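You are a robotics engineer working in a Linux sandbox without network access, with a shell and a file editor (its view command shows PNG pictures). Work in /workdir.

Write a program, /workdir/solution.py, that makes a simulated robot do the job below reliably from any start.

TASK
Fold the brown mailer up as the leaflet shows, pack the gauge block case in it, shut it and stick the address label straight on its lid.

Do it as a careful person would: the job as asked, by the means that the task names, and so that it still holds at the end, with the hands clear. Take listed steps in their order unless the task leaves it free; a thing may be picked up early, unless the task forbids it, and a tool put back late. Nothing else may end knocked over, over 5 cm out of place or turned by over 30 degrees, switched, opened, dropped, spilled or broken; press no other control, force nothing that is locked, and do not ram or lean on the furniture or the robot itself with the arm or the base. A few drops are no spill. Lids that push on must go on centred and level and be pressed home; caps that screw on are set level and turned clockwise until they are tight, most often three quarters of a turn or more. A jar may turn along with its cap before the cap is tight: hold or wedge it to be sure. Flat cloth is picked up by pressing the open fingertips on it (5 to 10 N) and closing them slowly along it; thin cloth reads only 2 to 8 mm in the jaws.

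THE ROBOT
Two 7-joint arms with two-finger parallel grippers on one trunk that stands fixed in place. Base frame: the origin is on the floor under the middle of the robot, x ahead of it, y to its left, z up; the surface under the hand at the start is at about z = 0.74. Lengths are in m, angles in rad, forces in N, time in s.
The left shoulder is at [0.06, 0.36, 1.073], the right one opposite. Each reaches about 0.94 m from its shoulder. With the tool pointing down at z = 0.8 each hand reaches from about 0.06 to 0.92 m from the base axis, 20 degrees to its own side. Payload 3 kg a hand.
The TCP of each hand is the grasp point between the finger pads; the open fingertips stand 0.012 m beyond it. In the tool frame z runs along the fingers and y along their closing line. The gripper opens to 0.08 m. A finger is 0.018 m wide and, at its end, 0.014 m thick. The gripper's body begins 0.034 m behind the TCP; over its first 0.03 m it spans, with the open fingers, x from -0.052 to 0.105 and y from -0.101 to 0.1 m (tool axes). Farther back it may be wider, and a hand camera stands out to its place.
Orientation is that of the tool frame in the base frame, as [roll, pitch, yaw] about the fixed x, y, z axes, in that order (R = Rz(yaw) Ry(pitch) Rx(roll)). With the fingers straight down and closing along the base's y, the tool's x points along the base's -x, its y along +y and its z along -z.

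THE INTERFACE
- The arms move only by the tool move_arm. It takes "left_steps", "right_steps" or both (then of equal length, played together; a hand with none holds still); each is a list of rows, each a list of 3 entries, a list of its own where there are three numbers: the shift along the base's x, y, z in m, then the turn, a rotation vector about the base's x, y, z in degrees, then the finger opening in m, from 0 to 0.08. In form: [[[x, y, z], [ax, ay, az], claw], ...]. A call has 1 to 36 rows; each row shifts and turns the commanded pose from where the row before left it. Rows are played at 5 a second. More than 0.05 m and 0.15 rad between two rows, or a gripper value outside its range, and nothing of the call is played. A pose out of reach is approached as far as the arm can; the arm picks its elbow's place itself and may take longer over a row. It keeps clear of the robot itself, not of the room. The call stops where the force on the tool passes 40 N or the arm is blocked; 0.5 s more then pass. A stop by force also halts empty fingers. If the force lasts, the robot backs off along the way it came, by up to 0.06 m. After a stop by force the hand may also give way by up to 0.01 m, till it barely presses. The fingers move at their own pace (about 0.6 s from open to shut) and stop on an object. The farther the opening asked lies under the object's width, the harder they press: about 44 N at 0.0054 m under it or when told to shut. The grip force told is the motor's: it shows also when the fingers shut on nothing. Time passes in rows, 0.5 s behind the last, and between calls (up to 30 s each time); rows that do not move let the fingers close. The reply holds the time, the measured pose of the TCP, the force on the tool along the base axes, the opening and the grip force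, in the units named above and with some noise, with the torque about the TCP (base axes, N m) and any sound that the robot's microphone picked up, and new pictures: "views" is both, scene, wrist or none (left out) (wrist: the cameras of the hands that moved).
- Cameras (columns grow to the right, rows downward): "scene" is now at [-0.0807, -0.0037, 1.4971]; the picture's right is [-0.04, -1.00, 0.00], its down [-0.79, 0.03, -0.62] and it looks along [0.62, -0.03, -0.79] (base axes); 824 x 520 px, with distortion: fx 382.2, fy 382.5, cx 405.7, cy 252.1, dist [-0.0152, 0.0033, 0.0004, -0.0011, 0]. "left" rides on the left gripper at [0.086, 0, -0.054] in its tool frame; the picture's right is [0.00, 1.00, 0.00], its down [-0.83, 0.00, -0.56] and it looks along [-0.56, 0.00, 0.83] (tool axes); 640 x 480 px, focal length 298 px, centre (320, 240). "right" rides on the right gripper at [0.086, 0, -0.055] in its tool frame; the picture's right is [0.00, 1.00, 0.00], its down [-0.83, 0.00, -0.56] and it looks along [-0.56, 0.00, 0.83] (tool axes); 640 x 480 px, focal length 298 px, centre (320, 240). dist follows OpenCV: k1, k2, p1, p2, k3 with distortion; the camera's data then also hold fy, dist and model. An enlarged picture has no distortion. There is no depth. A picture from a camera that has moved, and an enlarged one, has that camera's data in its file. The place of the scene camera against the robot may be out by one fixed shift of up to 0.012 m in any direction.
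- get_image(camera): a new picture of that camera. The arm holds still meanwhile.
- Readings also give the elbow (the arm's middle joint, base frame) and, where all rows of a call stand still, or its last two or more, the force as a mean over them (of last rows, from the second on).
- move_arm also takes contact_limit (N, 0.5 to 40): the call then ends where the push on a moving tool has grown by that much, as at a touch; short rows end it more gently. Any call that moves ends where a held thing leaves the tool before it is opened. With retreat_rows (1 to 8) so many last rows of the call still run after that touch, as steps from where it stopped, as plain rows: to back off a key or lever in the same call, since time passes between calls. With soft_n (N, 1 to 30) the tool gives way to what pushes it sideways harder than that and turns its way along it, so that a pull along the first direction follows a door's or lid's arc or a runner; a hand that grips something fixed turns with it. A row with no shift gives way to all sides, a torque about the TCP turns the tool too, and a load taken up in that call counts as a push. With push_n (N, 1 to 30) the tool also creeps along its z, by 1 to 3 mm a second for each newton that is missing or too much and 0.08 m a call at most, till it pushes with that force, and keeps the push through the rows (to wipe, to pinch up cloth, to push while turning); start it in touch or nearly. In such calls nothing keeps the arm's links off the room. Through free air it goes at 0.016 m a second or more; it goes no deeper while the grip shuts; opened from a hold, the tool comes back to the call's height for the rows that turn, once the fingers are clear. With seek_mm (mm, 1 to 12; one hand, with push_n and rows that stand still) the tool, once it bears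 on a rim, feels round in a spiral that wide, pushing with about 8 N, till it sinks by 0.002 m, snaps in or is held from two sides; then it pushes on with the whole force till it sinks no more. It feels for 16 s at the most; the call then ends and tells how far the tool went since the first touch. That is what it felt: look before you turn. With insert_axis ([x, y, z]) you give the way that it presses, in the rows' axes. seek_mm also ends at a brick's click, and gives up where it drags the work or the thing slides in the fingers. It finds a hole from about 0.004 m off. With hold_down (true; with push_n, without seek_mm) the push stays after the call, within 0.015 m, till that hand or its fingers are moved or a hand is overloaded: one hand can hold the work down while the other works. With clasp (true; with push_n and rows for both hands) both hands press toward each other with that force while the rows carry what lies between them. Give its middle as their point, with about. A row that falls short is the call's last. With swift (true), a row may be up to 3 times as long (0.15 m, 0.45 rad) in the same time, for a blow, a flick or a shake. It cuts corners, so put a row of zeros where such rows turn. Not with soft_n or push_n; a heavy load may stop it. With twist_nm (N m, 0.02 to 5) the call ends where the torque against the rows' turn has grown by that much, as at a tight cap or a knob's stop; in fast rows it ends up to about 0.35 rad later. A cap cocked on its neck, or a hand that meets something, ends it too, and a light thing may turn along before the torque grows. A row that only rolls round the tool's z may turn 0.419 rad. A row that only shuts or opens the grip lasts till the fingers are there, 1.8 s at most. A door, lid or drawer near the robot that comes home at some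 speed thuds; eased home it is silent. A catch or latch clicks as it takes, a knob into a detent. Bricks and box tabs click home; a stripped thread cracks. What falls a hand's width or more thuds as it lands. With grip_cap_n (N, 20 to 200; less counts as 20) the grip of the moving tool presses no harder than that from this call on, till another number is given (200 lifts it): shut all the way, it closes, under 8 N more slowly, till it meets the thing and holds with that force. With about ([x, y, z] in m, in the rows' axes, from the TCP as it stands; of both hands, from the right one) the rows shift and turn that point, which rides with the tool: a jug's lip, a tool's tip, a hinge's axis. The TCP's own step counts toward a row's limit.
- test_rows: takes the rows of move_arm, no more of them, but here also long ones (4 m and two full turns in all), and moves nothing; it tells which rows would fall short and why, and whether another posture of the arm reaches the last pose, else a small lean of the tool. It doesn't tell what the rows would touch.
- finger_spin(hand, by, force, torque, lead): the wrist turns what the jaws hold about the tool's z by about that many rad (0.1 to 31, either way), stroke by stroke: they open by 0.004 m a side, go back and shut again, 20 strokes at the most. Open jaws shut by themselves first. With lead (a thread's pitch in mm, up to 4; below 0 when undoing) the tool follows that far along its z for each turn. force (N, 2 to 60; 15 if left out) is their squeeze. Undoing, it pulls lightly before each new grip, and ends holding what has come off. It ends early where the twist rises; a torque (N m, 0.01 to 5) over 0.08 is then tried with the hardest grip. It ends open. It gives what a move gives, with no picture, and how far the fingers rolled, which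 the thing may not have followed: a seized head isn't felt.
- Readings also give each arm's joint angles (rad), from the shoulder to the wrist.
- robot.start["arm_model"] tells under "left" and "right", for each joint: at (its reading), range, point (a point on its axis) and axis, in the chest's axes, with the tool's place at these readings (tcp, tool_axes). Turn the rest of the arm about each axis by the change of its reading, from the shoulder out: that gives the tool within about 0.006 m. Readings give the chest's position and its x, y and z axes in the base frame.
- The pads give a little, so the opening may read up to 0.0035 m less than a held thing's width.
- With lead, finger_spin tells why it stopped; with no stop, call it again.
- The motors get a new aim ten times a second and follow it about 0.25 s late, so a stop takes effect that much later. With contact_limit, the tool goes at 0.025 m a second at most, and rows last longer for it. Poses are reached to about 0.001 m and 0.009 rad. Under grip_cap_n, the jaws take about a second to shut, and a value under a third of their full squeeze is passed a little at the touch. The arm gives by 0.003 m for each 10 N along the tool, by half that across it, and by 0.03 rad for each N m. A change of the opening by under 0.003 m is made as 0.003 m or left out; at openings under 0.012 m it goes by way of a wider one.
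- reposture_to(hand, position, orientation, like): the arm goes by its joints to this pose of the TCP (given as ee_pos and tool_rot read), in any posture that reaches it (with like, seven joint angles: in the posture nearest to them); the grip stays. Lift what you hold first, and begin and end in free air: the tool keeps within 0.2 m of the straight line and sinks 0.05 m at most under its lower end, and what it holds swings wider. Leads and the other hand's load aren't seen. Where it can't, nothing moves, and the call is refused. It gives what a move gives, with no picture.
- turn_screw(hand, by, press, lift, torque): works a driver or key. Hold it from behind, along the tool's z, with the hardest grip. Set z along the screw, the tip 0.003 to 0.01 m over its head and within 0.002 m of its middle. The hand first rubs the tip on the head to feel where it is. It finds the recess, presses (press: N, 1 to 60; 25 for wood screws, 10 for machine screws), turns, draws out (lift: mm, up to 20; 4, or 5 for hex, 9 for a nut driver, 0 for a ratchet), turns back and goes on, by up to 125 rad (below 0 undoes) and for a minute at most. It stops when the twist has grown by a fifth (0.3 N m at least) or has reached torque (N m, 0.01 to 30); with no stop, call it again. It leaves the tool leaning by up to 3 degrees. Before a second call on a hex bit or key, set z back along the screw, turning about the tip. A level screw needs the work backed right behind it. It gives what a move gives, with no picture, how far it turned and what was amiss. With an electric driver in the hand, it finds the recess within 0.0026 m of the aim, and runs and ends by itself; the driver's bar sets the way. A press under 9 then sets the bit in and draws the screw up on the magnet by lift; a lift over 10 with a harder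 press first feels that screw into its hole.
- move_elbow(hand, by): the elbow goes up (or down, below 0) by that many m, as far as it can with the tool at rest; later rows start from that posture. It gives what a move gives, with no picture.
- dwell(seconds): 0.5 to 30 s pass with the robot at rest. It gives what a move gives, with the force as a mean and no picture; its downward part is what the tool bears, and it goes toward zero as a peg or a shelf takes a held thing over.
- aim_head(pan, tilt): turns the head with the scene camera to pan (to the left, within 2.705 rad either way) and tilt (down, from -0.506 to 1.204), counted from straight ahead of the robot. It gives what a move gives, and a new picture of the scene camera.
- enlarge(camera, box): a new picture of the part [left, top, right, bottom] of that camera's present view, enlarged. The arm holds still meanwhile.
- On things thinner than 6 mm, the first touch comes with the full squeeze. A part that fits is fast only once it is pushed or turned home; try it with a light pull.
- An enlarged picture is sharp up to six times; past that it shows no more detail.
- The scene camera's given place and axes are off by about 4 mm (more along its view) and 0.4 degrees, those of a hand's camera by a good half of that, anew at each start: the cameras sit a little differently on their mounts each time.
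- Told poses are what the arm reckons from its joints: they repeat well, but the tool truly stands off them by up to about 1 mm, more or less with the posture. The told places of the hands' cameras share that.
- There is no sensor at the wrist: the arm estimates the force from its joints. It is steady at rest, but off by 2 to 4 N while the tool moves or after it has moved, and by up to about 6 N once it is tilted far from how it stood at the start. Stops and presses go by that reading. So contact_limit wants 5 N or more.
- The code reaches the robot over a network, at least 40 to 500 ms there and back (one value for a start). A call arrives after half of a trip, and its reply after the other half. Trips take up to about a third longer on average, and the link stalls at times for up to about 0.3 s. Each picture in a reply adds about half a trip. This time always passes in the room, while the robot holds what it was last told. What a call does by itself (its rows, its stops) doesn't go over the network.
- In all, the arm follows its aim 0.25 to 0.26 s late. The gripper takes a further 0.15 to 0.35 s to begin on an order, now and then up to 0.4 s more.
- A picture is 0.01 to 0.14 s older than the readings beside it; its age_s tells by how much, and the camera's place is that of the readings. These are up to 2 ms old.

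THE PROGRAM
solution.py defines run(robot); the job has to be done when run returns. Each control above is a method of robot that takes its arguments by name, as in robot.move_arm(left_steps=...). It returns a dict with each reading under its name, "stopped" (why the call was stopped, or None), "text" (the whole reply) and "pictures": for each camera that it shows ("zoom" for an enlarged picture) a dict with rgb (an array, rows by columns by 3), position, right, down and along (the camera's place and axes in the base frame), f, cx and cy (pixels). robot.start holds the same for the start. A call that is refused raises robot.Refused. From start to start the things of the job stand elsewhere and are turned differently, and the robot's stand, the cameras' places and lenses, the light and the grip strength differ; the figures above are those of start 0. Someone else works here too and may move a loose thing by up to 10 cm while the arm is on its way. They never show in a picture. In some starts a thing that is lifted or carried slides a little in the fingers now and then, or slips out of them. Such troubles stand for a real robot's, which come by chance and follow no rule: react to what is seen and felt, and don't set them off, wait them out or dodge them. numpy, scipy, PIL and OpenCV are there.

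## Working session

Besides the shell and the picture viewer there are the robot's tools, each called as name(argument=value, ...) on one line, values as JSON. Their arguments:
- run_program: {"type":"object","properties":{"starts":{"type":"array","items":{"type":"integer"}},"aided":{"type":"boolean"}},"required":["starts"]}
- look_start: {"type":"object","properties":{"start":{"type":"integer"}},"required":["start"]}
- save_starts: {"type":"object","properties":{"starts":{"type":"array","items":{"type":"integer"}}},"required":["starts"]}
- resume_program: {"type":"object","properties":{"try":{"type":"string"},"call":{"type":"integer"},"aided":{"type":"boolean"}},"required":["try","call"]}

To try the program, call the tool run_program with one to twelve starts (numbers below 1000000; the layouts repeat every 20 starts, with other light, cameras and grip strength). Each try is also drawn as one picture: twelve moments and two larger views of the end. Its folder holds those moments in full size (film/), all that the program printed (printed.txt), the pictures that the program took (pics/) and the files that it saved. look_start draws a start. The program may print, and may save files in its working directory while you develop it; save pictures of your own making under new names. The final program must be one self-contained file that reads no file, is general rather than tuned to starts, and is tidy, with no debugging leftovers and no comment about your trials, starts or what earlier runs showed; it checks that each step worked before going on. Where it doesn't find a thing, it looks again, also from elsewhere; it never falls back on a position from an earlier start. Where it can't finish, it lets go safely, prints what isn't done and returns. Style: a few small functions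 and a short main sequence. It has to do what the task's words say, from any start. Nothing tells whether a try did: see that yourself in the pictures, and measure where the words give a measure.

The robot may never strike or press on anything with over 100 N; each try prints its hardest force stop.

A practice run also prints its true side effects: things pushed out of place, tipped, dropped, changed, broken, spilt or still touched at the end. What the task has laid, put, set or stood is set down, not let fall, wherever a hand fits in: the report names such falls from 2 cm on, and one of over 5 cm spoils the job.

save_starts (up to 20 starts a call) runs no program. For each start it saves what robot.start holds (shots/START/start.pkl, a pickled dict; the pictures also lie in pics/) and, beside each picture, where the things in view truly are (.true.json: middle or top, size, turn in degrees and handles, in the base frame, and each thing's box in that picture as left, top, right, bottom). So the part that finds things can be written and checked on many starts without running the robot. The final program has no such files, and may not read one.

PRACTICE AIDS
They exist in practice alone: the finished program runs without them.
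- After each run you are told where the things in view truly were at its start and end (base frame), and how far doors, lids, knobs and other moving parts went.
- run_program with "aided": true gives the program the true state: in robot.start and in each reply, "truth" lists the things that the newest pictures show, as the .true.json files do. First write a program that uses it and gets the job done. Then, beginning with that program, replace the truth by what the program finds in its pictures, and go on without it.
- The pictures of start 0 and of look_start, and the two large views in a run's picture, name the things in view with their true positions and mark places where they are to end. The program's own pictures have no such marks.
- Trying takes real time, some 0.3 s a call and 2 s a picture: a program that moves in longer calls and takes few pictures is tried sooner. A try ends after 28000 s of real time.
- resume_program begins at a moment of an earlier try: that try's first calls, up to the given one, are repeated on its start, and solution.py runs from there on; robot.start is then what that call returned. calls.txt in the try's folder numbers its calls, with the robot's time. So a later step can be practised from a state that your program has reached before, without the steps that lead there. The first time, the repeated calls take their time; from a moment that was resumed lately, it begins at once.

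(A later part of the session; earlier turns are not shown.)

```bash
cd /workdir; cat src/40_fold.py src/50_steps.py
```

```text
# ---------------------------------------------------------------- hand poses on the mailer

def holding(x, y, R, opening, z=CARD):
    """The lowest edge of the fingertips on this spot."""
    return tip_at((x, y, z), R, opening, (-FINGER_WIDTH / 2 * np.sign(np.round(R.as_matrix()[2, 0], 2)), 0))


def on_flap(side, x=160):
    return holding(side * x, 0, tool(mirror(side, 0), mirror(side, 0), 27), 60)


def arc(hinge, radius, angle):
    """Distance from the mailer's middle and height of a spot on a panel hinged to the floor."""
    return hinge + radius * np.cos(np.radians(angle)), CARD / 2 + radius * np.sin(np.radians(angle))


def at_front(distance, z, x):
    """The shut fingers' face toward the front wall."""
    return tip_at((x, -distance, z), tool(180), 0, (0, FINGER_THICKNESS))


def at_side(side, distance, z):
    """The inner of the open fingers with its face toward a side wall."""
    return tip_at((side * distance, -24, z), tool(270), 48, (0, side * (FINGER_THICKNESS + 24)))


def on_front(side, angle):
    """The open fingers astride the front wall, the hand leaning out to its side."""
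    stand = turn("x", 90 - angle)
    return Pose(stand.apply([side * 52, 0, 36]) + [0, -52.5, CARD / 2], stand * tool(mirror(side, 0), mirror(side, 0), 28), 30)


def rocked(pose, angle, hinge=(0, 52.5, CARD / 2)):
    """A pose on a thing when that is rocked back by this angle."""
    return Pose(hinge + turn("x", -angle).apply(pose.p - hinge), turn("x", -angle) * pose.R, pose.opening)


def under_lid(angle):
    """The fingers' sides under the far edge of the lid, which rises with the back wall."""
    y, z = arc(52.5, 194.5, angle)
    pose = tip_at((10, y + 1, z), tool(90, 90, np.interp(angle, [30, 90], [0, 35])), 60, (-9.5, 0))
    return pose.backed(-np.interp(angle, [12, 20, 60, 98], [30, 30, 22, 18]))


def behind_back(angle, radius):
    y, z = arc(52.5, radius, angle)
    normal = turn("x", angle).apply(-UP)
    spot = np.array([np.interp(radius, [40, 170], [-15, 10]), y, z]) + CARD / 2 * normal
    return against(spot, normal, tool(90, 90, 35), 60).moved(z=-np.interp(angle, [110, 130, 156], [0, 1, 5]))


def outside_flap(side, hinge, end, angle, radius, z):
    """A spot on the outer face of an ear or wing that swings in from the front (end -1) or back, and its normal."""
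    cos, sin = heading(angle)[:2]
    normal = np.array([side * sin, end * cos, 0])
    return np.array([side * (hinge[0] + radius * cos), end * (hinge[1] - radius * sin), z]) + CARD / 2 * normal, normal


def at_ear(side, end, angle):
    """A finger on the outer face of an ear of the front (end -1) or back wall."""
    if end < 0:
        R = tool(mirror(side, 280), mirror(side, np.interp(angle, [-45, 30], [290, 340])), 20)
        return against(*outside_flap(side, (85, 52.5), end, angle, 37, 14), R)
    camera = mirror(side, np.interp(angle, [-30, 0, 45, 90, 130], [355, 330, 300, 285, 270]))
    return against(*outside_flap(side, (85, 52.5), end, angle, 34, 26), tool(camera, camera, 28), 80, side, 10)


def over_liner(side, angle):
    """The inner finger on the liner of an upright side wall, which has rolled in by this angle."""
    cos, sin = heading(angle)[:2]
    normal, rim = np.array([side * cos, 0, sin]), heading(min(angle, 90))
    radius = np.interp(angle, [15, 30, 60, 90, 115], [35, 34, 31, 35, 36])
    spot = np.array([side * (88 - 6.7 * rim[1] - radius * sin), -24, 50.7 + 6.7 * rim[0] + radius * cos])
    return against(spot + CARD / 2 * normal, normal, tool(270), 48, side)


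def behind_side(side, angle, opening=80, lean=28):
    """The tip of the outer finger on the outer face of a side wall."""
    x, z = arc(88, 42, angle)
    return tip_at((side * (x + CARD / 2), -24, z), tool(270, mirror(side, 0), lean), opening, (0, -side * opening / 2))


def astride_side(side, z, opening, twist=0):
    return Pose(np.array([side * 85.3, -24, z]), tool(270 - side * twist), opening)


def at_wing(side, angle):
    camera = mirror(side, np.interp(angle, [30, 150], [360, 335]))
    return against(*outside_flap(side, (77, 53.5), 1, angle, 33, 116), tool(camera, camera, 35), 0, 0, 12)


def on_tuck(side, y):
    return Pose(np.array([side * 10, y, 174.0]), tool(mirror(side, 0), mirror(side, 0), 28), 35)


def outside_lid(lid, radius, tuck=None):
    """A spot on the outer face of the lid, or of its tuck flap, and its normal."""
    spot, swing = np.array([0, 52.5, 50.2]), turn("x", lid)
    if tuck is not None:
        spot, swing = spot + swing.apply([0, 0, 101.7]), turn("x", lid + tuck)
    return spot + swing.apply([0, CARD / 2, radius]), swing.apply([0, 1, 0])


def over_tuck(angle):
    """The fingertips pressing on the tuck flap's edge, so that it keels over."""
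    spot, normal = outside_lid(4 * min(angle / 20, 1), 43.5, angle)
    pose = tip_at(spot - CARD / 2 * normal + [10, 0, 0], tool(270, 270, np.interp(angle, [50, 128], [0, 42])))
    return pose.backed(np.interp(angle, [0, 70], [0.5, 1.4]) - np.interp(angle, [0, 15, 50, 90], [4, 6, 4, 1.5]))


def behind_lid(angle, gap=0, opening=80):
    """One finger behind the back wall, so that the mailer cannot slide away, and the other one on the lid."""
    R = level = tool(90, 90, np.interp(angle, [0, 45], [38, 16]))
    touches = (np.array([0, 52.5 + CARD / 2, 43]), np.array([0, 1, 0])), outside_lid(angle, np.interp(angle, [0, 45], [34, 36]))
    for _ in range(3):
        low, high = (spot + (gap + standoff(normal, R)) * normal for spot, normal in touches)
        across = (high - low) / (opening + FINGER_THICKNESS)
        across[0] = np.sqrt(1 - across @ across)
        R = Rotation.align_vectors([across], [[1, 0, 0]])[0] * level
    return tip_at((5, *(low + high)[1:] / 2), R, opening)


def before_tuck(lid, angle, gap=0):
    spot, normal = outside_lid(lid, 34, angle)
    return tip_at(spot + gap * normal, tool(270, 270, 28), 40, (np.interp(lid + angle, [108, 128], [9, -9]), 0))


# ---------------------------------------------------------------- folding

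SETTING_TIME = 6


def raise_front(job):
    """The left hand lifts the front wall by friction on its edge while the right one holds the blank."""
    holder, hand = job.hands[RIGHT], job.hands[LEFT]
    hold, start = holding(45, 56, tool(0, 0, 27), 80), at_front(106, 0, -24)
    lift = [at_front(*np.add(arc(52.5, np.interp(a, [25, 45, 90], [44, 45, 46]), a), (0, 0.45)), -24) for a in sweep(4, 92, 4)]
    job.prepare({holder: [hold], hand: [start, *lift]}, out=40)
    holder.press(hold, 25, (0, -8))
    table = hand.feel_table(start)
    hand.go(at_front(106, table + 1.3, -24), at_front(101, table + 1.3, -24), at_front(96.5, table + 2, -24), step=1)
    hand.go(*lift)
    hand.go(*lift[-3:-10:-2], at_front(95, 36, -24), at_front(100, 60, -24), step=8)


def crease_front(job, top=156):
    holder, hand = job.hands[RIGHT], job.hands[LEFT]
    hold = holding(55, 88, tool(0, 0, 27), 80)
    push = [at_front(*arc(52.5, 38, a), -30) for a in sweep(job.folds["front"], top, 4)]
    start = push[0].moved(y=-16)
    job.prepare({holder: [hold], hand: [start, *push]}, out=40)
    holder.press(hold, 20, (0, -3))
    hand.descend(start)
    hand.go(*push, step=10)
    job.link.wait(SETTING_TIME)
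    hand.go(*[at_front(*arc(52.5, 38, a), -30) for a in sweep(top - 4, 72, 8)], at_front(70, 80, -30), step=10)


def crack_back(job):
    """Tips the floor up against the held back wall, so that wall and lid stay off the table."""
    holder, hand = job.hands[RIGHT], job.hands[LEFT]
    hold, grip = holding(62, 74, tool(90, 60, 14), 0), on_front(LEFT, job.folds["front"])
    first, tipped = rocked(grip, job.folds["floor"]), partial(rocked, grip.moved(z=-1).opened(0))
    job.prepare({hand: [first.backed(60), first, tipped(0), tipped(42)], holder: [hold]}, out=40)
    hand.pinch(first, 1)
    hand.go(tipped(0), step=4)
    holder.press(hold, 22)
    hand.go(*map(tipped, sweep(2, 42, 2)))
    job.link.wait(4)
    hand.go(*map(tipped, sweep(39, 24, 3)))
    holder.go(hold.moved(18, 26, 45), hold.moved(48, 96, 125), step=20)
    hand.go(*map(tipped, sweep(21, 0, 3)))
    hand.let_go(1.5)


def crease_back(job, top=154):
    holder, hand = job.hands[LEFT], job.hands[RIGHT]
    lift = [under_lid(a) for a in sweep(job.folds["back"] - 6, 98, 3)]
    slide = [behind_back(100, r) for r in sweep(172, 38, 8)]
    push = [behind_back(a, 38) for a in sweep(103, top, 3)]
    job.prepare({holder: [on_flap(LEFT)], hand: [lift[0].moved(y=4), *lift, *slide, *push]})
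    holder.press(on_flap(LEFT), 20)
    hand.descend(lift[0].moved(y=4))
    hand.go(*lift, *slide, *push)
    job.link.wait(SETTING_TIME)
    hand.go(*[behind_back(a, 38) for a in sweep(top - 4, 75, 5)])
    hand.go(hand.here._replace(p=np.array([-15, 120, 55])), hand.here._replace(p=np.array([0, 150, 230])), step=15)


def overbend(hand, pose_at, start, top, rest):
    """Folds a flap well past square, lets the crease set and eases off."""
    hand.reach(pose_at(start))
    hand.go(*map(pose_at, sweep(start, top, 6)[1:]))
    hand.link.wait(SETTING_TIME)
    hand.go(*map(pose_at, sweep(top - 8, rest, 8)))


def fold_ear(job, side, end):
    holder, hand, pose_at = job.hands[-side], job.hands[side], partial(at_ear, side, end)
    start, top = -32 if end > 0 else -48, 154
    hold = on_flap(-side, 120 if job.folds[f"{holder.name} front ear"] > 60 else 160)
    job.prepare({holder: [hold], hand: [pose_at(start).backed(60), *map(pose_at, sweep(start, top, 6))]})
    holder.press(hold, 20)
    overbend(hand, pose_at, start, top, 80)
    hand.go(hand.here.moved(z=70), step=20)


def roll_side(job, side):
    """Curls the liner, raises the side wall round the ears, rolls the liner over them and seats its tabs."""
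    holder, hand, at = job.hands[-side], job.hands[side], partial(at_side, side)
    wall, rim, liner = (job.folds[f"{hand.name} {part}"] for part in ("wall", "rim", "liner"))
    grip, curled = on_front(-side, job.folds["front"]), rim + liner > 70
    if curled:
        roll = [behind_side(side, a) for a in sweep(max(wall - 22, 15), 91, 4)]
        roll += [behind_side(side, 91, w) for w in sweep(80, 48, 8)] + [behind_side(side, 91, 48, a) for a in sweep(28, 0, 2)]
        first = roll[0].backed(60)
    else:
        roll = [at(*arc(88, np.interp(a, [54, 110], [83, 76]), a)) for a in sweep(58, 110, 4)]
        roll += [over_liner(side, a) for a in sweep(60, 115, 5)]
        first = at(200, 0)
    close = [astride_side(side, np.interp(w, [24, 48], [36, roll[-1].p[2]]), w).moved(x=side * (4.7 - w / 2))
             for w in sweep(44, 24, 4) for _ in range(3)]
    job.prepare({holder: [grip.backed(60), grip], hand: [first, *roll, *close]}, out=40)
    holder.pinch(grip, 2)
    if curled:
        hand.reach(roll[0])
    else:
        lift_side(hand)
    job.link.clicks = 0
    hand.go(*roll)
    hand.go(*close, yielding=True)
    seat_tabs(hand)
    job.clicked[side] += job.link.clicks
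    holder.let_go(1.5)


def lift_side(hand):
    """Curls the liner up by friction on its edge, gets a finger under it and lifts the whole flap."""
    at = partial(at_side, hand.side)
    curl = [at(*np.add(arc(141, 49, a), (0, 0.45))) for a in sweep(4, 72, 4)]
    uncurl = [at(*arc(141, np.interp(a, [24, 68], [60, 50]), a)) for a in sweep(64, 24, 8)]
    lift = [at(*np.add(arc(88, np.interp(a, [18, 40], [101, 97]), a), (1, -17))) for a in (*sweep(20, 40, 2), *sweep(44, 60, 4))]
    table = hand.feel_table(at(200, 0))
    hand.go(at(200, table + 1.3), at(195, table + 1.3), at(190.5, table + 1.9), step=1)
    hand.go(*curl, *uncurl, at(198, 14))
    hand.go(at(188, 14), *lift[:11], step=4)
    hand.go(*lift[11:])


def seat_tabs(hand):
    """Squeezes the rolled wall until its liner stands upright, and presses its rim with the palm until both tabs click home."""
    at, go, link = partial(astride_side, hand.side), partial(hand.go, yielding=True), hand.link
    for _ in range(4):
        go(*[at(35, 10)] * 4)
        squeezed = hand.measured().opening
        go(*[at(35, squeezed + 4)] * 3)
        if squeezed < 12:
            break
    go(at(24, squeezed + 4), *[at(24, 10)] * 3, step=3)
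    free = np.clip(hand.force()[2], -3, 3)
    for push in (24, 26, 28, 30, 30, 30):
        with suppress(Trouble):
            z = 17
            for _ in range(4):
                go(at(z, 10), step=1)
                missing = push - (hand.force()[2] - free)
                if missing < 2 or link.clicks >= 2:
                    break
                z -= min(0.25 * missing, 4)
            if link.clicks >= 2:
                break
            go(*[at(z, 0)] * 5, grip_cap_n=20)
            go(*[at(z, 0, twist) for twist in (2, 4, 2, 0, -2, -4, -2, 0)])
            go(at(z - 0.4, 0, 1), at(z - 0.6, 13, 1), at(z - 0.8, 13, 0.5), at(z - 1, 13), at(z - 0.5, 13), at(z, 13))
    go(at(24, 13), step=3, grip_cap_n=200)
    go(*[at(24, 20 if link.clicks >= 2 else 60)] * 3)
    go(hand.here.raised(90), step=15)


def fold_wing(job, side, top=157):
    holder, hand = job.hands[-side], job.hands[side]
    grip = on_tuck(-side, job.shape()["tuck"][..., 1].mean())
    path = [at_wing(side, a) for a in sweep(-24, top, 12)]
    job.prepare({holder: [grip.backed(60), grip], hand: [path[0].backed(60), *path]}, out=70)
    holder.pinch(grip, 2.5)
    overbend(hand, partial(at_wing, side), -24, top, 78)
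    hand.go(hand.here.backed(60), hand.here.backed(60).moved(side * 100, 0, 100), step=20)
    holder.let_go(1.5)
    holder.go(holder.here.moved(-side * 100, 0, 30))


def closing_paths(job):
    """Roughly where the hands go to fold the tuck flap and shut the lid."""
    left, right = job.hands.values()
    return [(right, [over_tuck(0).backed(60), *map(over_tuck, sweep(0, 108, 18))]),
            (left, [behind_lid(0, 5).backed(60), *map(behind_lid, sweep(0, 97, 20))]),
            (right, [before_tuck(2, 66, 5).backed(60), before_tuck(2, 110), before_tuck(63, 112)])]


def fold_tuck(job, top=108):
    """Once this flap is folded the mailer cannot be carried, so it is first put where it can also be shut."""
    hand = job.hands[RIGHT]
    path = [over_tuck(a) for a in (*sweep(0, 39, 3), *sweep(43, top, 4))]
    make_room(job, closing_paths(job), round_feeder(job))
    job.take_up({hand: [path[0].backed(60), *path]})
    hand.reach(path[0].backed(8))
    hand.go(path[0], step=2)
    hand.go(*path)
    job.link.wait(SETTING_TIME)
    hand.go(*map(over_tuck, sweep(top - 8, 64, 8)))


def shut_lid(job, bend=112):
    """The left hand swings the lid down while the right one keeps the tuck flap behind the front wall."""
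    (hand, guide), lid, tuck = job.hands.values(), max(job.folds["lid"], 0), job.folds["tuck"]
    home = [behind_lid(a) for a in sweep(75, 102, 1)]
    if job.room.footing(job.box.origin) < 35:
        raise Trouble("the mailer stands too near the table's edge")
    if lid > 66 and tuck > 72:
        job.prepare({hand: [behind_lid(lid, 8).backed(60), *home]})
        hand.reach(behind_lid(lid, 8))
    else:
        lid = min(lid, 53)
        angles = sweep(lid + 3, 74, 1.5)
        swing, first = [behind_lid(a) for a in angles], before_tuck(lid + 2, tuck + 3, 5)
        tucking = [before_tuck(min(a - 2, 63), np.interp(a, [68, 74], [bend, 103])) for a in angles]
        job.prepare({hand: [behind_lid(lid, 5).backed(60), *swing, *home], guide: [first.backed(60), *tucking]})
        hand.reach(behind_lid(lid, 5))
        guide.reach(first)
        job.link.play({hand: swing[:1], guide: [before_tuck(lid + 2, a) for a in sweep(tuck + 3, bend, 4)]})
        job.link.play({hand: swing, guide: tucking})
        guide.go(guide.here.moved(0, -30, 20), step=10)
    hand.go(*home)
    job.link.wait(SETTING_TIME)
    hand.go(*map(behind_lid, sweep(99, 70, 3)), behind_lid(70, 10))
```

```bash
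cd /workdir; cat src/55_place.py
```

```text
# ---------------------------------------------------------------- making room

def thinned(path, count=12):
    return [path[int(round(i))] for i in np.linspace(0, len(path) - 1, min(count, len(path)))]


def handiness(hand, path, clearance):
    """How easily the hand follows a path in the base frame and how clear of things it stays (1 is ample)."""
    path = thinned(path)
    gap = clearance(underside(hand_parts(path)), [0, 0, 0])
    return min(hand.postures([Frame().place], [path[0].raised(HOVER), *path], 1)[1][0], 1, 0.3 + gap / 35)


def handiest(options, clearance):
    """The best of these (hand, path), and its handiness."""
    merits = [handiness(*option, clearance) for option in options]
    return *options[np.argmax(merits)], max(merits)


def routes_to(job, points, goal):
    """Rows of frames, the best first, by which the mailer (these points) gets to the goal without brushing anything or tipping off."""
    first, last = job.box.place, goal.copy()
    last[2] = first[2] + (last[2] - first[2] + 180) % 360 - 180
    spots = (first[:2] + last[:2]) / 2 + grid(sweep(-120, 120, 20), sweep(-140, 140, 20))
    routes = np.array([[first, [*spot, np.interp(early, [0, 1], [first[2], end])],
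                        [*spot, np.interp(late, [0, 1], [first[2], end])], [*last[:2], end]]
                       for spot in spots for early, late in ((0, 0), (0, 0.5), (0, 1), (0.5, 0.5), (0.5, 1), (1, 1))
                       for end in (last[2], last[2] - 360 * np.sign(last[2] - first[2])) if abs(end - first[2]) < 225])
    legs, clearance, gaps = np.diff(routes, axis=1), job.room.clearance(job.loose()), []
    for share in sweep(0.07, 1, 0.07):
        places = routes[:, :3] + share * legs
        middles = places[..., :2] + 50 * np.moveaxis(heading(places[..., 2] + 90)[:2], 0, -1)
        footing = np.minimum(job.room.footing(places), job.room.footing(middles)) - 35
        gaps.append(np.minimum(clearance(points, places), 2 * footing))
    cost = (np.minimum(np.concatenate(gaps, 1) - 25, 0) ** 2).mean(1) + np.linalg.norm(legs, axis=2).sum(1) / 10
    bearable = cost.min() + 80
    while cost.min() < bearable:
        best = routes[cost.argmin()]
        yield [Frame(*a + share * (b - a)) for a, b in zip(best, best[1:]) if np.any(a != b)
               for share in sweep(0, 1, 1 / np.max(np.abs(b - a) / [8, 8, 2.5]))[1:]]
        cost[np.linalg.norm(routes[:, 1] - best[1], axis=1) < 75] = np.inf


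def in_nook(nook, camera, gap=0):
    """The shut fingers at table level in an inner corner of the flat blank's outline."""
    half = np.abs(tool(camera).as_matrix()[:2, :2]) @ [FINGER_WIDTH / 2, FINGER_THICKNESS]
    return tip_at((*nook + np.sign(nook) * (half + gap), 0), tool(camera))


def cage(job, frames):
    """The best paths for two hands that hold the flat blank by opposite corners through these frames, and their merit."""
    clearance, best = job.room.clearance(job.loose()), (None, -np.inf)
    for far, side, order in product(((134.3, 54.3), (73, 197.8)), HANDS, (1, -1)):
        nooks = np.array([(-134.3, -54.3), far])[::order] * [side, 1]
        if min(frame.R.apply([*nooks[0] - nooks[1], 0])[1] for frame in frames) < 60:
            continue
        picks = [handiest([(hand, [frames[0].pose(in_nook(nook, camera, 8)),
                                   *[frame.pose(in_nook(nook, camera, 1)) for frame in frames],
                                   frames[-1].pose(in_nook(nook, camera, 5))]) for camera in range(0, 360, 45)], clearance)
                 for hand, nook in zip(job.hands.values(), nooks)]
        best = max(best, ({hand: path for hand, path, _ in picks}, min(pick[2] for pick in picks)), key=lambda pair: pair[1])
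    return best


def first_stretch(job, frames):
    """The merit, the hands' paths and the last frame of as many frames as they manage in one go and can go on from."""
    frames, picks = [job.box, *frames], []
    counts = {sum(abs(frame.yaw - job.box.yaw) < swing for frame in frames) for swing in (95, 75, 55, 35, 20)}
    for count in sorted(counts | {min(*counts, 10)})[::-1]:
        paths, merit = cage(job, frames[:count])
        if count < len(frames) and merit > 0.15:
            merit = min(merit, cage(job, frames[count - 1:count + 7])[1] + 0.1)
        picks.append((merit, paths, frames[count - 1]))
        if merit > 0.45:
            break
    return max(picks, key=lambda pick: pick[0])


def slide_blank(job, goal):
    """Both hands slide the flat blank toward the goal; tells whether there is room for that."""
    stretches = (first_stretch(job, frames) for frames in islice(routes_to(job, underside(job.mailer().slabs), goal), 3))
    _, paths, last = next((stretch for stretch in stretches if stretch[0] > 0.15), (0, None, None))
    if not paths:
        return False
    for hand, path in paths.items():
        hand.prepare(Frame(), thinned(path))
    job.approach(hand, path[0])
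    for hand, path in paths.items():
        table = max(hand.feel_table(path[0]), 0)
        paths[hand] = [pose.moved(z=table + 1.2) for pose in path]
        hand.go(paths[hand][0], step=1)
    job.link.play({hand: path[1:2] for hand, path in paths.items()}, 2)
    job.link.play({hand: path[1:] for hand, path in paths.items()})
    job.box = last
    return True


CARRYING_TRAY = Pose(np.array([-35, -53, 40.0]), tool(180, 0, 20), 30)


def carry_tray(job, goal):
    """The left hand takes the mailer along by its front wall."""
    frames = next(routes_to(job, underside(job.mailer().slabs + hand_parts([CARRYING_TRAY])), goal))
    hand, grip = job.hands[LEFT], rocked(CARRYING_TRAY, job.folds["floor"])
    grip = job.box.pose(grip.moved(y=-40 * heading(job.folds["front"])[0]))
    path = [frame.pose(CARRYING_TRAY.moved(z=6).opened(0)) for frame in (job.box, *frames)]
    job.hands[RIGHT].park()
    hand.prepare(Frame(), [grip, *thinned(path)])
    job.approach(hand, grip.backed(60))
    hand.pinch(grip, 0)
    hand.go(*path, step=15)
    hand.go(hand.here.moved(z=-5.5), step=2)
    hand.let_go(0)
    job.box = frames[-1]
    return True


def better_site(job, paths, keep_off):
    """A place for the mailer where these (hand, path) are easier and clearer of things, if that is called for."""
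    points = underside([part for _, path in paths for part in hand_parts(thinned(path, 40))] + job.mailer().slabs)
    paths = [(hand, thinned(path)) for hand, path in paths]
    room, tray_room = job.room.clearance(job.loose()), job.room.clearance(keep_off)

    def ease(places):
        return np.min([hand.postures(places, [path[0].raised(HOVER), *path], 1)[1] for hand, path in paths], 0).clip(-1, 1)

    def merit(places, ease):
        gap = np.minimum(room(points, places), tray_room(underside(job.mailer().slabs), places))
        askew = np.abs((places[:, 2] + 270) % 360 - 180)
        novelty = [np.abs((places - place) / [50, 50, 16]).max(1) - 0.5 for place in job.shunned]
        footing = np.minimum(job.room.behind_edge(places) - 45, job.room.left - places[:, 1] - 130)
        return np.min([ease, 0.3 + np.minimum(gap, 25) / 35, footing / 30, (38 - askew) / 20, *novelty], 0)

    def sites(fineness):
        return grid(job.room.edge + np.linspace(65, 305, 5 * fineness), np.linspace(-240, 160, 5 * fineness),
                    np.linspace(-114, -66, 3 * fineness))

    here = job.box.place[None]
    now = merit(here, ease(here))[0]
    if now > 0.55:
        return None
    places = sites(5)
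    bother = np.abs(places - [*here[0, :2], -90]) @ [3e-4, 3e-4, 2e-3]
    likely = np.argsort(bother - merit(places, ndimage.zoom(ease(sites(1)).reshape(5, 5, 3), 5, order=1).ravel()))[:120:4]
    places, merits = places[likely], merit(places[likely], ease(places[likely]))
    best = np.argmax(merits - bother[likely])
    return places[best] if merits[best] > now + 0.12 else None


def make_room(job, paths, keep_off=()):
    """Moves the mailer to where these hand paths have room, if it can be moved as it is."""
    flat = max(job.folds.values()) < 15
    tray = 60 < job.folds["front"] < 110 and max(job.folds["lid"], job.folds["tuck"]) < 15
    job.follow_case()
    for _ in range(12):
        goal = better_site(job, paths, keep_off) if flat or tray else None
        if goal is None:
            return
        if (slide_blank if flat else carry_tray)(job, goal):
            job.look()
        else:
            job.shunned.append(goal)
    raise Trouble("there is no room for the mailer")
```

```bash
cd /workdir; cat src/*.py > solution.py; python3 -m py_compile solution.py; python3 -m pyflakes solution.py 2>/dev/null; grep -n -i "truth\|debug\|open(" solution.py; cp solution.py dev/final_104.py; timeout 300 python3 dev/fake.py 3 2>&1 | tail -3; cat src/*.py > solution.py; cmp solution.py dev/final_104.py
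```

```text
   site pack case [471.   26.7 -90. ] -> [431.   60.  -72.9] -0.36 0.89
   lay
rows 2755 cpu 20.703896045684814
```

run_program(starts=[200,201,202,203,204,205,206,207,208,209,210,211], aided=false)

```text
start 200: the program ran to its end; ended at 1433 s after 809 calls; force stops 0; side effects: none; picture: runs/104_start200/film.png
truly, at the start (base frame, m): brown mailer middle [0.465, -0.039, 0.741], turned -104.0 degrees; gauge block case middle [0.558, -0.265, 0.752], turned -106.0 degrees; brown mailer inside top [0.469, -0.04, 0.743], turned -104.0 degrees; address label middle [0.559, 0.198, 0.815], turned -59.0 degrees; label feeder middle [0.596, 0.221, 0.777], turned -59.0 degrees; triangle plug gauge middle [0.536, -0.407, 0.786], turned -90.0 degrees; brown mailer right back ear middle [0.512, -0.162, 0.741], turned to 0.0 degrees (shut 90.0, open 0.0); small round plug gauge middle [0.48, -0.407, 0.786], turned -90.0 degrees; brown mailer right lid wing middle [0.591, -0.169, 0.741], turned to 0.0 degrees (shut 90.0, open 0.0); brown mailer left inner wall middle [0.506, 0.124, 0.741], turned to 0.0 degrees (shut 90.0, open 0.0); large round plug gauge middle [0.592, -0.407, 0.786], turned -90.0 degrees; brown mailer right inner wall middle [0.424, -0.202, 0.741], turned to 0.0 degrees (shut 90.0, open 0.0); brown mailer right wall top middle [0.43, -0.176, 0.741], turned to 0.0 degrees (shut 90.0, open 0.0); brown mailer left wall top middle [0.499, 0.097, 0.741], turned to 0.0 degrees (shut 90.0, open 0.0); square plug gauge middle [0.424, -0.407, 0.786], turned -90.0 degrees; brown mailer right outer wall middle [0.437, -0.149, 0.741], turned to -0.0 degrees (shut 90.0, open 0.0)
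truly, at the end (base frame, m): brown mailer middle [0.442, -0.04, 0.741], turned -76.0 degrees; address label middle [0.448, -0.058, 0.79], turned -76.0 degrees; square plug gauge middle [0.424, -0.407, 0.786], turned -90.0 degrees; small round plug gauge middle [0.48, -0.407, 0.786], turned -90.0 degrees; triangle plug gauge middle [0.536, -0.407, 0.786], turned -90.0 degrees; valve block middle [0.498, -0.562, 0.753], turned -90.0 degrees; gauge holder middle [0.508, -0.407, 0.748], turned -90.0 degrees; large round plug gauge middle [0.592, -0.407, 0.786], turned -90.0 degrees; label feeder middle [0.596, 0.221, 0.777], turned -59.0 degrees; brown mailer right wall top middle [0.463, -0.123, 0.791], turned to 86.3 degrees (shut 90.0, open 0.0); brown mailer right front ear middle [0.434, -0.13, 0.765], turned to 89.4 degrees (shut 90.0, open 0.0)
truly, parts that move: brown mailer right back ear turns from 90 (shut) to 0 (open) degrees: 0 at the start, -27.8 to 151.8 on the way, 89.4 at the end; brown mailer right lid wing turns from 90 (shut) to 0 (open) degrees: 0 at the start, 0 to 155.7 on the way, 91.5 at the end; brown mailer left inner wall turns from 90 (shut) to 0 (open) degrees: 0 at the start, 0 to 129.7 on the way, 92.7 at the end; brown mailer right inner wall turns from 90 (shut) to 0 (open) degrees: 0 at the start, 0 to 135.8 on the way, 92.9 at the end; brown mailer right wall top turns from 90 (shut) to 0 (open) degrees: 0 at the start, 0 to 88.3 on the way, 86.3 at the end; brown mailer left wall top turns from 90 (shut) to 0 (open) degrees: 0 at the start, -0.6 to 88.5 on the way, 86.4 at the end; brown mailer right outer wall turns from 90 (shut) to 0 (open) degrees: -0 at the start, -0.1 to 90.6 on the way, 89.4 at the end; brown mailer lid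 turns from 90 (shut) to 0 (open) degrees: -0 at the start, -1.6 to 91.5 on the way, 91.5 at the end
The mailer is folded, packed, shut and labelled.

start 201: the program ran to its end; ended at 1328 s after 779 calls; force stops 0; side effects: none; picture: runs/104_start201/film.png
truly, at the start (base frame, m): brown mailer middle [0.543, -0.071, 0.741], turned -87.0 degrees; gauge block case middle [0.679, -0.288, 0.752], turned -70.0 degrees; brown mailer inside top [0.547, -0.071, 0.743], turned -87.0 degrees; address label middle [0.659, 0.144, 0.815], turned -92.0 degrees; label feeder middle [0.702, 0.142, 0.777], turned -92.0 degrees; brown mailer left inner wall middle [0.533, 0.097, 0.741], turned to 0.0 degrees (shut 90.0, open 0.0); brown mailer left back ear middle [0.612, 0.041, 0.741], turned to 0.0 degrees (shut 90.0, open 0.0); brown mailer right inner wall middle [0.553, -0.239, 0.741], turned to 0.0 degrees (shut 90.0, open 0.0); brown mailer left wall top middle [0.534, 0.069, 0.741], turned to 0.0 degrees (shut 90.0, open 0.0); brown mailer left lid wing middle [0.691, 0.032, 0.741], turned to 0.0 degrees (shut 90.0, open 0.0); brown mailer right wall top middle [0.551, -0.212, 0.741], turned to 0.0 degrees (shut 90.0, open 0.0); brown mailer right outer wall middle [0.55, -0.184, 0.741], turned to -0.0 degrees (shut 90.0, open 0.0); brown mailer right front ear middle [0.474, -0.183, 0.741], turned to -0.0 degrees (shut 90.0, open 0.0); brown mailer left outer wall middle [0.536, 0.042, 0.741], turned to -0.0 degrees (shut 90.0, open 0.0); square plug gauge middle [0.524, -0.457, 0.786], turned -90.0 degrees; small round plug gauge middle [0.58, -0.457, 0.786], turned -90.0 degrees
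truly, at the end (base frame, m): brown mailer middle [0.483, -0.021, 0.741], turned -74.0 degrees; address label middle [0.495, -0.04, 0.79], turned -74.0 degrees; square plug gauge middle [0.524, -0.457, 0.786], turned -90.0 degrees; small round plug gauge middle [0.58, -0.457, 0.786], turned -90.0 degrees; triangle plug gauge middle [0.636, -0.457, 0.786], turned -90.0 degrees; gauge holder middle [0.608, -0.457, 0.748], turned -90.0 degrees; valve block middle [0.598, -0.612, 0.753], turned -90.0 degrees; large round plug gauge middle [0.692, -0.457, 0.786], turned -90.0 degrees
truly, parts that move: brown mailer left inner wall turns from 90 (shut) to 0 (open) degrees: 0 at the start, 0 to 128.8 on the way, 100.8 at the end; brown mailer left back ear turns from 90 (shut) to 0 (open) degrees: 0 at the start, -26.4 to 149.7 on the way, 89.5 at the end; brown mailer right inner wall turns from 90 (shut) to 0 (open) degrees: 0 at the start, 0 to 135.6 on the way, 92.2 at the end; brown mailer left wall top turns from 90 (shut) to 0 (open) degrees: 0 at the start, -0.6 to 79.7 on the way, 78.2 at the end; brown mailer left lid wing turns from 90 (shut) to 0 (open) degrees: 0 at the start, 0 to 157.1 on the way, 92.4 at the end; brown mailer right wall top turns from 90 (shut) to 0 (open) degrees: 0 at the start, 0 to 88.8 on the way, 86.9 at the end; brown mailer right outer wall turns from 90 (shut) to 0 (open) degrees: -0 at the start, -0.1 to 90.6 on the way, 89.4 at the end; brown mailer right front ear turns from 90 (shut) to 0 (open) degrees: -0 at the start, -38.6 to 153.1 on the way, 89.4 at the end
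The mailer is folded, packed, shut and labelled.

start 202: the program ran to its end; ended at 1597 s after 792 calls; force stops 0; side effects: none; picture: runs/104_start202/film.png
truly, at the start (base frame, m): brown mailer middle [0.54, -0.135, 0.741], turned -63.0 degrees; gauge block case middle [0.811, -0.262, 0.752], turned 168.0 degrees; brown mailer inside top [0.544, -0.133, 0.743], turned -63.0 degrees; address label middle [0.688, 0.26, 0.815], turned -79.0 degrees; square plug gauge middle [0.524, -0.357, 0.786], turned -90.0 degrees; small round plug gauge middle [0.58, -0.357, 0.786], turned -90.0 degrees; label feeder middle [0.731, 0.268, 0.777], turned -79.0 degrees; triangle plug gauge middle [0.636, -0.357, 0.786], turned -90.0 degrees; large round plug gauge middle [0.692, -0.357, 0.786], turned -90.0 degrees; gauge holder middle [0.608, -0.357, 0.748], turned -90.0 degrees; brown mailer right front ear middle [0.522, -0.265, 0.741], turned to -0.0 degrees (shut 90.0, open 0.0); brown mailer right inner wall middle [0.618, -0.284, 0.741], turned to 0.0 degrees (shut 90.0, open 0.0); brown mailer right wall top middle [0.605, -0.26, 0.741], turned to 0.0 degrees (shut 90.0, open 0.0); brown mailer right outer wall middle [0.592, -0.235, 0.741], turned to -0.0 degrees (shut 90.0, open 0.0); valve block middle [0.598, -0.512, 0.753], turned -90.0 degrees; brown mailer front wall middle [0.472, -0.17, 0.741], turned to 0.0 degrees (shut 90.0, open 0.0)
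truly, at the end (base frame, m): brown mailer middle [0.499, 0.028, 0.741], turned -90.0 degrees; address label middle [0.497, 0.007, 0.79], turned -89.0 degrees; square plug gauge middle [0.524, -0.357, 0.786], turned -90.0 degrees; small round plug gauge middle [0.58, -0.357, 0.786], turned -90.0 degrees; valve block middle [0.598, -0.512, 0.753], turned -90.0 degrees; triangle plug gauge middle [0.636, -0.357, 0.786], turned -90.0 degrees; gauge holder middle [0.608, -0.357, 0.748], turned -90.0 degrees; large round plug gauge middle [0.692, -0.357, 0.786], turned -90.0 degrees
truly, parts that move: brown mailer right front ear turns from 90 (shut) to 0 (open) degrees: -0 at the start, -33.7 to 152.9 on the way, 89.4 at the end; brown mailer right inner wall turns from 90 (shut) to 0 (open) degrees: 0 at the start, 0 to 131.3 on the way, 93.2 at the end; brown mailer right wall top turns from 90 (shut) to 0 (open) degrees: 0 at the start, 0 to 88.1 on the way, 86 at the end; brown mailer right outer wall turns from 90 (shut) to 0 (open) degrees: -0 at the start, -0.1 to 90.7 on the way, 89.4 at the end; brown mailer front wall turns from 90 (shut) to 0 (open) degrees: 0 at the start, 0 to 148.1 on the way, 89.3 at the end; brown mailer right back ear turns from 90 (shut) to 0 (open) degrees: 0 at the start, -27.6 to 150.5 on the way, 89.4 at the end; brown mailer left outer wall turns from 90 (shut) to 0 (open) degrees: -0 at the start, -0.1 to 90.6 on the way, 89.4 at the end; brown mailer left front ear turns from 90 (shut) to 0 (open) degrees: -0 at the start, -33.7 to 153.5 on the way, 89.4 at the end
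The mailer is folded, packed, shut and labelled.

start 203: the program ran to its end; ended at 1327 s after 774 calls; force stops 0; side effects: none; picture: runs/104_start203/film.png
truly, at the start (base frame, m): brown mailer middle [0.439, 0.055, 0.741], turned -91.0 degrees; gauge block case middle [0.638, -0.16, 0.752], turned 154.0 degrees; brown mailer inside top [0.443, 0.055, 0.743], turned -91.0 degrees; address label middle [0.587, 0.318, 0.815], turned -95.0 degrees; label feeder middle [0.629, 0.314, 0.777], turned -95.0 degrees; triangle plug gauge middle [0.536, -0.357, 0.786], turned -90.0 degrees; large round plug gauge middle [0.592, -0.357, 0.786], turned -90.0 degrees; small round plug gauge middle [0.48, -0.357, 0.786], turned -90.0 degrees; square plug gauge middle [0.424, -0.357, 0.786], turned -90.0 degrees; gauge holder middle [0.508, -0.357, 0.748], turned -90.0 degrees; brown mailer left lid wing middle [0.594, 0.146, 0.741], turned to 0.0 degrees (shut 90.0, open 0.0); brown mailer left back ear middle [0.516, 0.161, 0.741], turned to 0.0 degrees (shut 90.0, open 0.0); brown mailer right inner wall middle [0.436, -0.113, 0.741], turned to 0.0 degrees (shut 90.0, open 0.0); brown mailer right back ear middle [0.512, -0.054, 0.741], turned to 0.0 degrees (shut 90.0, open 0.0); brown mailer right lid wing middle [0.591, -0.043, 0.741], turned to 0.0 degrees (shut 90.0, open 0.0); brown mailer left inner wall middle [0.442, 0.223, 0.741], turned to 0.0 degrees (shut 90.0, open 0.0)
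truly, at the end (base frame, m): brown mailer middle [0.439, 0.093, 0.741], turned -75.0 degrees; address label middle [0.442, 0.071, 0.79], turned -76.0 degrees; square plug gauge middle [0.424, -0.357, 0.786], turned -90.0 degrees; small round plug gauge middle [0.48, -0.357, 0.786], turned -90.0 degrees; valve block middle [0.498, -0.512, 0.753], turned -90.0 degrees; triangle plug gauge middle [0.536, -0.357, 0.786], turned -90.0 degrees; gauge holder middle [0.508, -0.357, 0.748], turned -90.0 degrees; large round plug gauge middle [0.592, -0.357, 0.786], turned -90.0 degrees; label feeder middle [0.629, 0.314, 0.777], turned -95.0 degrees; brown mailer left wall top middle [0.418, 0.176, 0.791], turned to 80.6 degrees (shut 90.0, open 0.0); brown mailer left outer wall middle [0.417, 0.179, 0.766], turned to 89.5 degrees (shut 90.0, open 0.0); brown mailer left inner wall middle [0.419, 0.172, 0.767], turned to 98.4 degrees (shut 90.0, open 0.0); brown mailer left lid wing middle [0.42, 0.167, 0.77], turned to 90.8 degrees (shut 90.0, open 0.0); brown mailer left front ear middle [0.388, 0.168, 0.765], turned to 89.4 degrees (shut 90.0, open 0.0)
truly, parts that move: brown mailer left lid wing turns from 90 (shut) to 0 (open) degrees: 0 at the start, 0 to 154.7 on the way, 90.8 at the end; brown mailer left back ear turns from 90 (shut) to 0 (open) degrees: 0 at the start, -28.1 to 150.1 on the way, 89.4 at the end; brown mailer right inner wall turns from 90 (shut) to 0 (open) degrees: 0 at the start, 0 to 138.8 on the way, 92.8 at the end; brown mailer right back ear turns from 90 (shut) to 0 (open) degrees: 0 at the start, -28.1 to 151.1 on the way, 89.4 at the end; brown mailer right lid wing turns from 90 (shut) to 0 (open) degrees: 0 at the start, 0 to 157.3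 on the way, 92.2 at the end; brown mailer left inner wall turns from 90 (shut) to 0 (open) degrees: 0 at the start, 0 to 131.7 on the way, 98.4 at the end; brown mailer right wall top turns from 90 (shut) to 0 (open) degrees: 0 at the start, 0 to 88 on the way, 86.3 at the end; brown mailer right outer wall turns from 90 (shut) to 0 (open) degrees: -0 at the start, -0.1 to 90.7 on the way, 89.4 at the end
The mailer is folded, packed, shut and labelled.

start 204: the program ran to its end; ended at 1272 s after 747 calls; force stops 0; side effects: none; picture: runs/104_start204/film.png
truly, at the start (base frame, m): brown mailer middle [0.485, -0.147, 0.741], turned -93.0 degrees; gauge block case middle [0.61, -0.373, 0.752], turned 55.0 degrees; brown mailer inside top [0.489, -0.147, 0.743], turned -93.0 degrees; address label middle [0.649, 0.134, 0.815], turned -103.0 degrees; small round plug gauge middle [0.53, -0.507, 0.786], turned -90.0 degrees; square plug gauge middle [0.474, -0.507, 0.786], turned -90.0 degrees; triangle plug gauge middle [0.586, -0.507, 0.786], turned -90.0 degrees; label feeder middle [0.691, 0.124, 0.777], turned -103.0 degrees; large round plug gauge middle [0.642, -0.507, 0.786], turned -90.0 degrees; brown mailer left inner wall middle [0.493, 0.021, 0.741], turned to 0.0 degrees (shut 90.0, open 0.0); gauge holder middle [0.558, -0.507, 0.748], turned -90.0 degrees; brown mailer left wall top middle [0.491, -0.006, 0.741], turned to 0.0 degrees (shut 90.0, open 0.0); brown mailer left outer wall middle [0.49, -0.034, 0.741], turned to -0.0 degrees (shut 90.0, open 0.0); brown mailer left back ear middle [0.565, -0.043, 0.741], turned to 0.0 degrees (shut 90.0, open 0.0); brown mailer right inner wall middle [0.476, -0.315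, 0.741], turned to 0.0 degrees (shut 90.0, open 0.0); brown mailer left front ear middle [0.414, -0.036, 0.741], turned to -0.0 degrees (shut 90.0, open 0.0)
truly, at the end (base frame, m): brown mailer middle [0.48, -0.043, 0.741], turned -67.0 degrees; address label middle [0.487, -0.065, 0.79], turned -67.0 degrees; square plug gauge middle [0.474, -0.507, 0.786], turned -90.0 degrees; small round plug gauge middle [0.53, -0.507, 0.786], turned -90.0 degrees; triangle plug gauge middle [0.586, -0.507, 0.786], turned -90.0 degrees; gauge holder middle [0.558, -0.507, 0.748], turned -90.0 degrees; large round plug gauge middle [0.642, -0.507, 0.786], turned -90.0 degrees; valve block middle [0.548, -0.662, 0.753], turned -90.0 degrees
truly, parts that move: brown mailer left inner wall turns from 90 (shut) to 0 (open) degrees: 0 at the start, 0 to 131.3 on the way, 99.2 at the end; brown mailer left wall top turns from 90 (shut) to 0 (open) degrees: 0 at the start, -0.8 to 80.8 on the way, 79.8 at the end; brown mailer left outer wall turns from 90 (shut) to 0 (open) degrees: -0 at the start, -0.1 to 90.6 on the way, 89.5 at the end; brown mailer left back ear turns from 90 (shut) to 0 (open) degrees: 0 at the start, -27 to 150.7 on the way, 89.4 at the end; brown mailer right inner wall turns from 90 (shut) to 0 (open) degrees: 0 at the start, 0 to 105.7 on the way, 90.4 at the end; brown mailer left front ear turns from 90 (shut) to 0 (open) degrees: -0 at the start, -33.7 to 151.9 on the way, 89.4 at the end; brown mailer right wall top turns from 90 (shut) to 0 (open) degrees: 0 at the start, 0 to 98.6 on the way, 88.8 at the end; brown mailer right outer wall turns from 90 (shut) to 0 (open) degrees: -0 at the start, -0.1 to 90.5 on the way, 89.4 at the end
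The mailer is folded, packed, shut and labelled.

start 205: the program ran to its end; ended at 1721 s after 844 calls; force stops 1, the hardest at 43 N; side effects: none; picture: runs/104_start205/film.png
truly, at the start (base frame, m): brown mailer middle [0.49, -0.062, 0.741], turned -137.0 degrees; gauge block case middle [0.575, -0.328, 0.752], turned 11.0 degrees; brown mailer inside top [0.493, -0.065, 0.743], turned -137.0 degrees; address label middle [0.639, 0.133, 0.815], turned -96.0 degrees; brown mailer right back ear middle [0.462, -0.19, 0.741], turned to 0.0 degrees (shut 90.0, open 0.0); brown mailer right lid wing middle [0.524, -0.239, 0.741], turned to 0.0 degrees (shut 90.0, open 0.0); brown mailer right inner wall middle [0.366, -0.176, 0.741], turned to 0.0 degrees (shut 90.0, open 0.0); brown mailer right wall top middle [0.386, -0.157, 0.741], turned to 0.0 degrees (shut 90.0, open 0.0); brown mailer right outer wall middle [0.407, -0.138, 0.741], turned to -0.0 degrees (shut 90.0, open 0.0); brown mailer lid middle [0.593, -0.174, 0.741], turned to -0.0 degrees (shut 90.0, open 0.0); brown mailer back wall middle [0.542, -0.119, 0.741], turned to -0.0 degrees (shut 90.0, open 0.0); brown mailer left front ear middle [0.518, 0.067, 0.741], turned to -0.0 degrees (shut 90.0, open 0.0); brown mailer tuck flap middle [0.641, -0.227, 0.741], turned to -0.0 degrees (shut 90.0, open 0.0); square plug gauge middle [0.474, -0.507, 0.786], turned -90.0 degrees; brown mailer right front ear middle [0.36, -0.079, 0.741], turned to -0.0 degrees (shut 90.0, open 0.0); small round plug gauge middle [0.53, -0.507, 0.786], turned -90.0 degrees
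truly, at the end (base frame, m): brown mailer middle [0.489, -0.058, 0.741], turned -89.0 degrees; address label middle [0.488, -0.076, 0.79], turned -89.0 degrees; square plug gauge middle [0.474, -0.507, 0.786], turned -90.0 degrees; small round plug gauge middle [0.53, -0.507, 0.786], turned -90.0 degrees; triangle plug gauge middle [0.586, -0.507, 0.786], turned -90.0 degrees; gauge holder middle [0.558, -0.507, 0.748], turned -90.0 degrees; large round plug gauge middle [0.642, -0.507, 0.786], turned -90.0 degrees; valve block middle [0.548, -0.662, 0.753], turned -90.0 degrees; brown mailer right wall top middle [0.491, -0.143, 0.791], turned to 86.8 degrees (shut 90.0, open 0.0); brown mailer right front ear middle [0.46, -0.143, 0.765], turned to 89.4 degrees (shut 90.0, open 0.0); brown mailer right outer wall middle [0.491, -0.146, 0.766], turned to 89.4 degrees (shut 90.0, open 0.0); brown mailer right inner wall middle [0.49, -0.139, 0.767], turned to 92.3 degrees (shut 90.0, open 0.0); brown mailer right lid wing middle [0.491, -0.134, 0.77], turned to 91.5 degrees (shut 90.0, open 0.0)
truly, parts that move: brown mailer right back ear turns from 90 (shut) to 0 (open) degrees: 0 at the start, -27.8 to 151.1 on the way, 89.4 at the end; brown mailer right lid wing turns from 90 (shut) to 0 (open) degrees: 0 at the start, 0 to 155.3 on the way, 91.5 at the end; brown mailer right inner wall turns from 90 (shut) to 0 (open) degrees: 0 at the start, 0 to 139.5 on the way, 92.3 at the end; brown mailer right wall top turns from 90 (shut) to 0 (open) degrees: 0 at the start, 0 to 88.8 on the way, 86.8 at the end; brown mailer right outer wall turns from 90 (shut) to 0 (open) degrees: -0 at the start, -0.1 to 90.7 on the way, 89.4 at the end; brown mailer lid turns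 from 90 (shut) to 0 (open) degrees: -0 at the start, -1.1 to 91.5 on the way, 91.5 at the end; brown mailer back wall turns from 90 (shut) to 0 (open) degrees: -0 at the start, -0 to 148.2 on the way, 91.2 at the end; brown mailer left front ear turns from 90 (shut) to 0 (open) degrees: -0 at the start, -48 to 150.9 on the way, 89.4 at the end
Trying to raise the back wall: stopped in row 8 (left hand): the force on the tool passed its limit at 43 N (the readings are from after the stop); the commanded pose is now the measured one
The mailer is folded, packed, shut and labelled.

start 206: the program ran to its end; ended at 1659 s after 818 calls; force stops 0; side effects: none; picture: runs/104_start206/film.png
truly, at the start (base frame, m): brown mailer middle [0.375, -0.031, 0.741], turned -121.0 degrees; gauge block case middle [0.52, -0.303, 0.752], turned 168.0 degrees; brown mailer inside top [0.378, -0.033, 0.743], turned -121.0 degrees; address label middle [0.526, 0.205, 0.815], turned -95.0 degrees; label feeder middle [0.569, 0.201, 0.777], turned -95.0 degrees; large round plug gauge middle [0.542, -0.457, 0.786], turned -90.0 degrees; triangle plug gauge middle [0.486, -0.457, 0.786], turned -90.0 degrees; mailer leaflet middle [0.764, -0.027, 0.873], turned -88.0 degrees; small round plug gauge middle [0.43, -0.457, 0.786], turned -90.0 degrees; brown mailer right lid wing middle [0.458, -0.191, 0.741], turned to 0.0 degrees (shut 90.0, open 0.0); brown mailer tuck flap middle [0.567, -0.146, 0.741], turned to -0.0 degrees (shut 90.0, open 0.0); gauge holder middle [0.458, -0.457, 0.748], turned -90.0 degrees; square plug gauge middle [0.374, -0.457, 0.786], turned -90.0 degrees; brown mailer left inner wall middle [0.461, 0.114, 0.741], turned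 to 0.0 degrees (shut 90.0, open 0.0); brown mailer lid middle [0.505, -0.109, 0.741], turned to -0.0 degrees (shut 90.0, open 0.0); brown mailer left back ear middle [0.495, 0.023, 0.741], turned to 0.0 degrees (shut 90.0, open 0.0)
truly, at the end (base frame, m): brown mailer middle [0.448, -0.024, 0.741], turned -66.0 degrees; address label middle [0.456, -0.042, 0.79], turned -66.0 degrees; small round plug gauge middle [0.43, -0.457, 0.786], turned -90.0 degrees; square plug gauge middle [0.374, -0.457, 0.786], turned -90.0 degrees; triangle plug gauge middle [0.486, -0.457, 0.786], turned -90.0 degrees; large round plug gauge middle [0.542, -0.457, 0.786], turned -90.0 degrees; gauge holder middle [0.458, -0.457, 0.748], turned -90.0 degrees; valve block middle [0.448, -0.612, 0.753], turned -90.0 degrees; label feeder middle [0.569, 0.201, 0.777], turned -95.0 degrees
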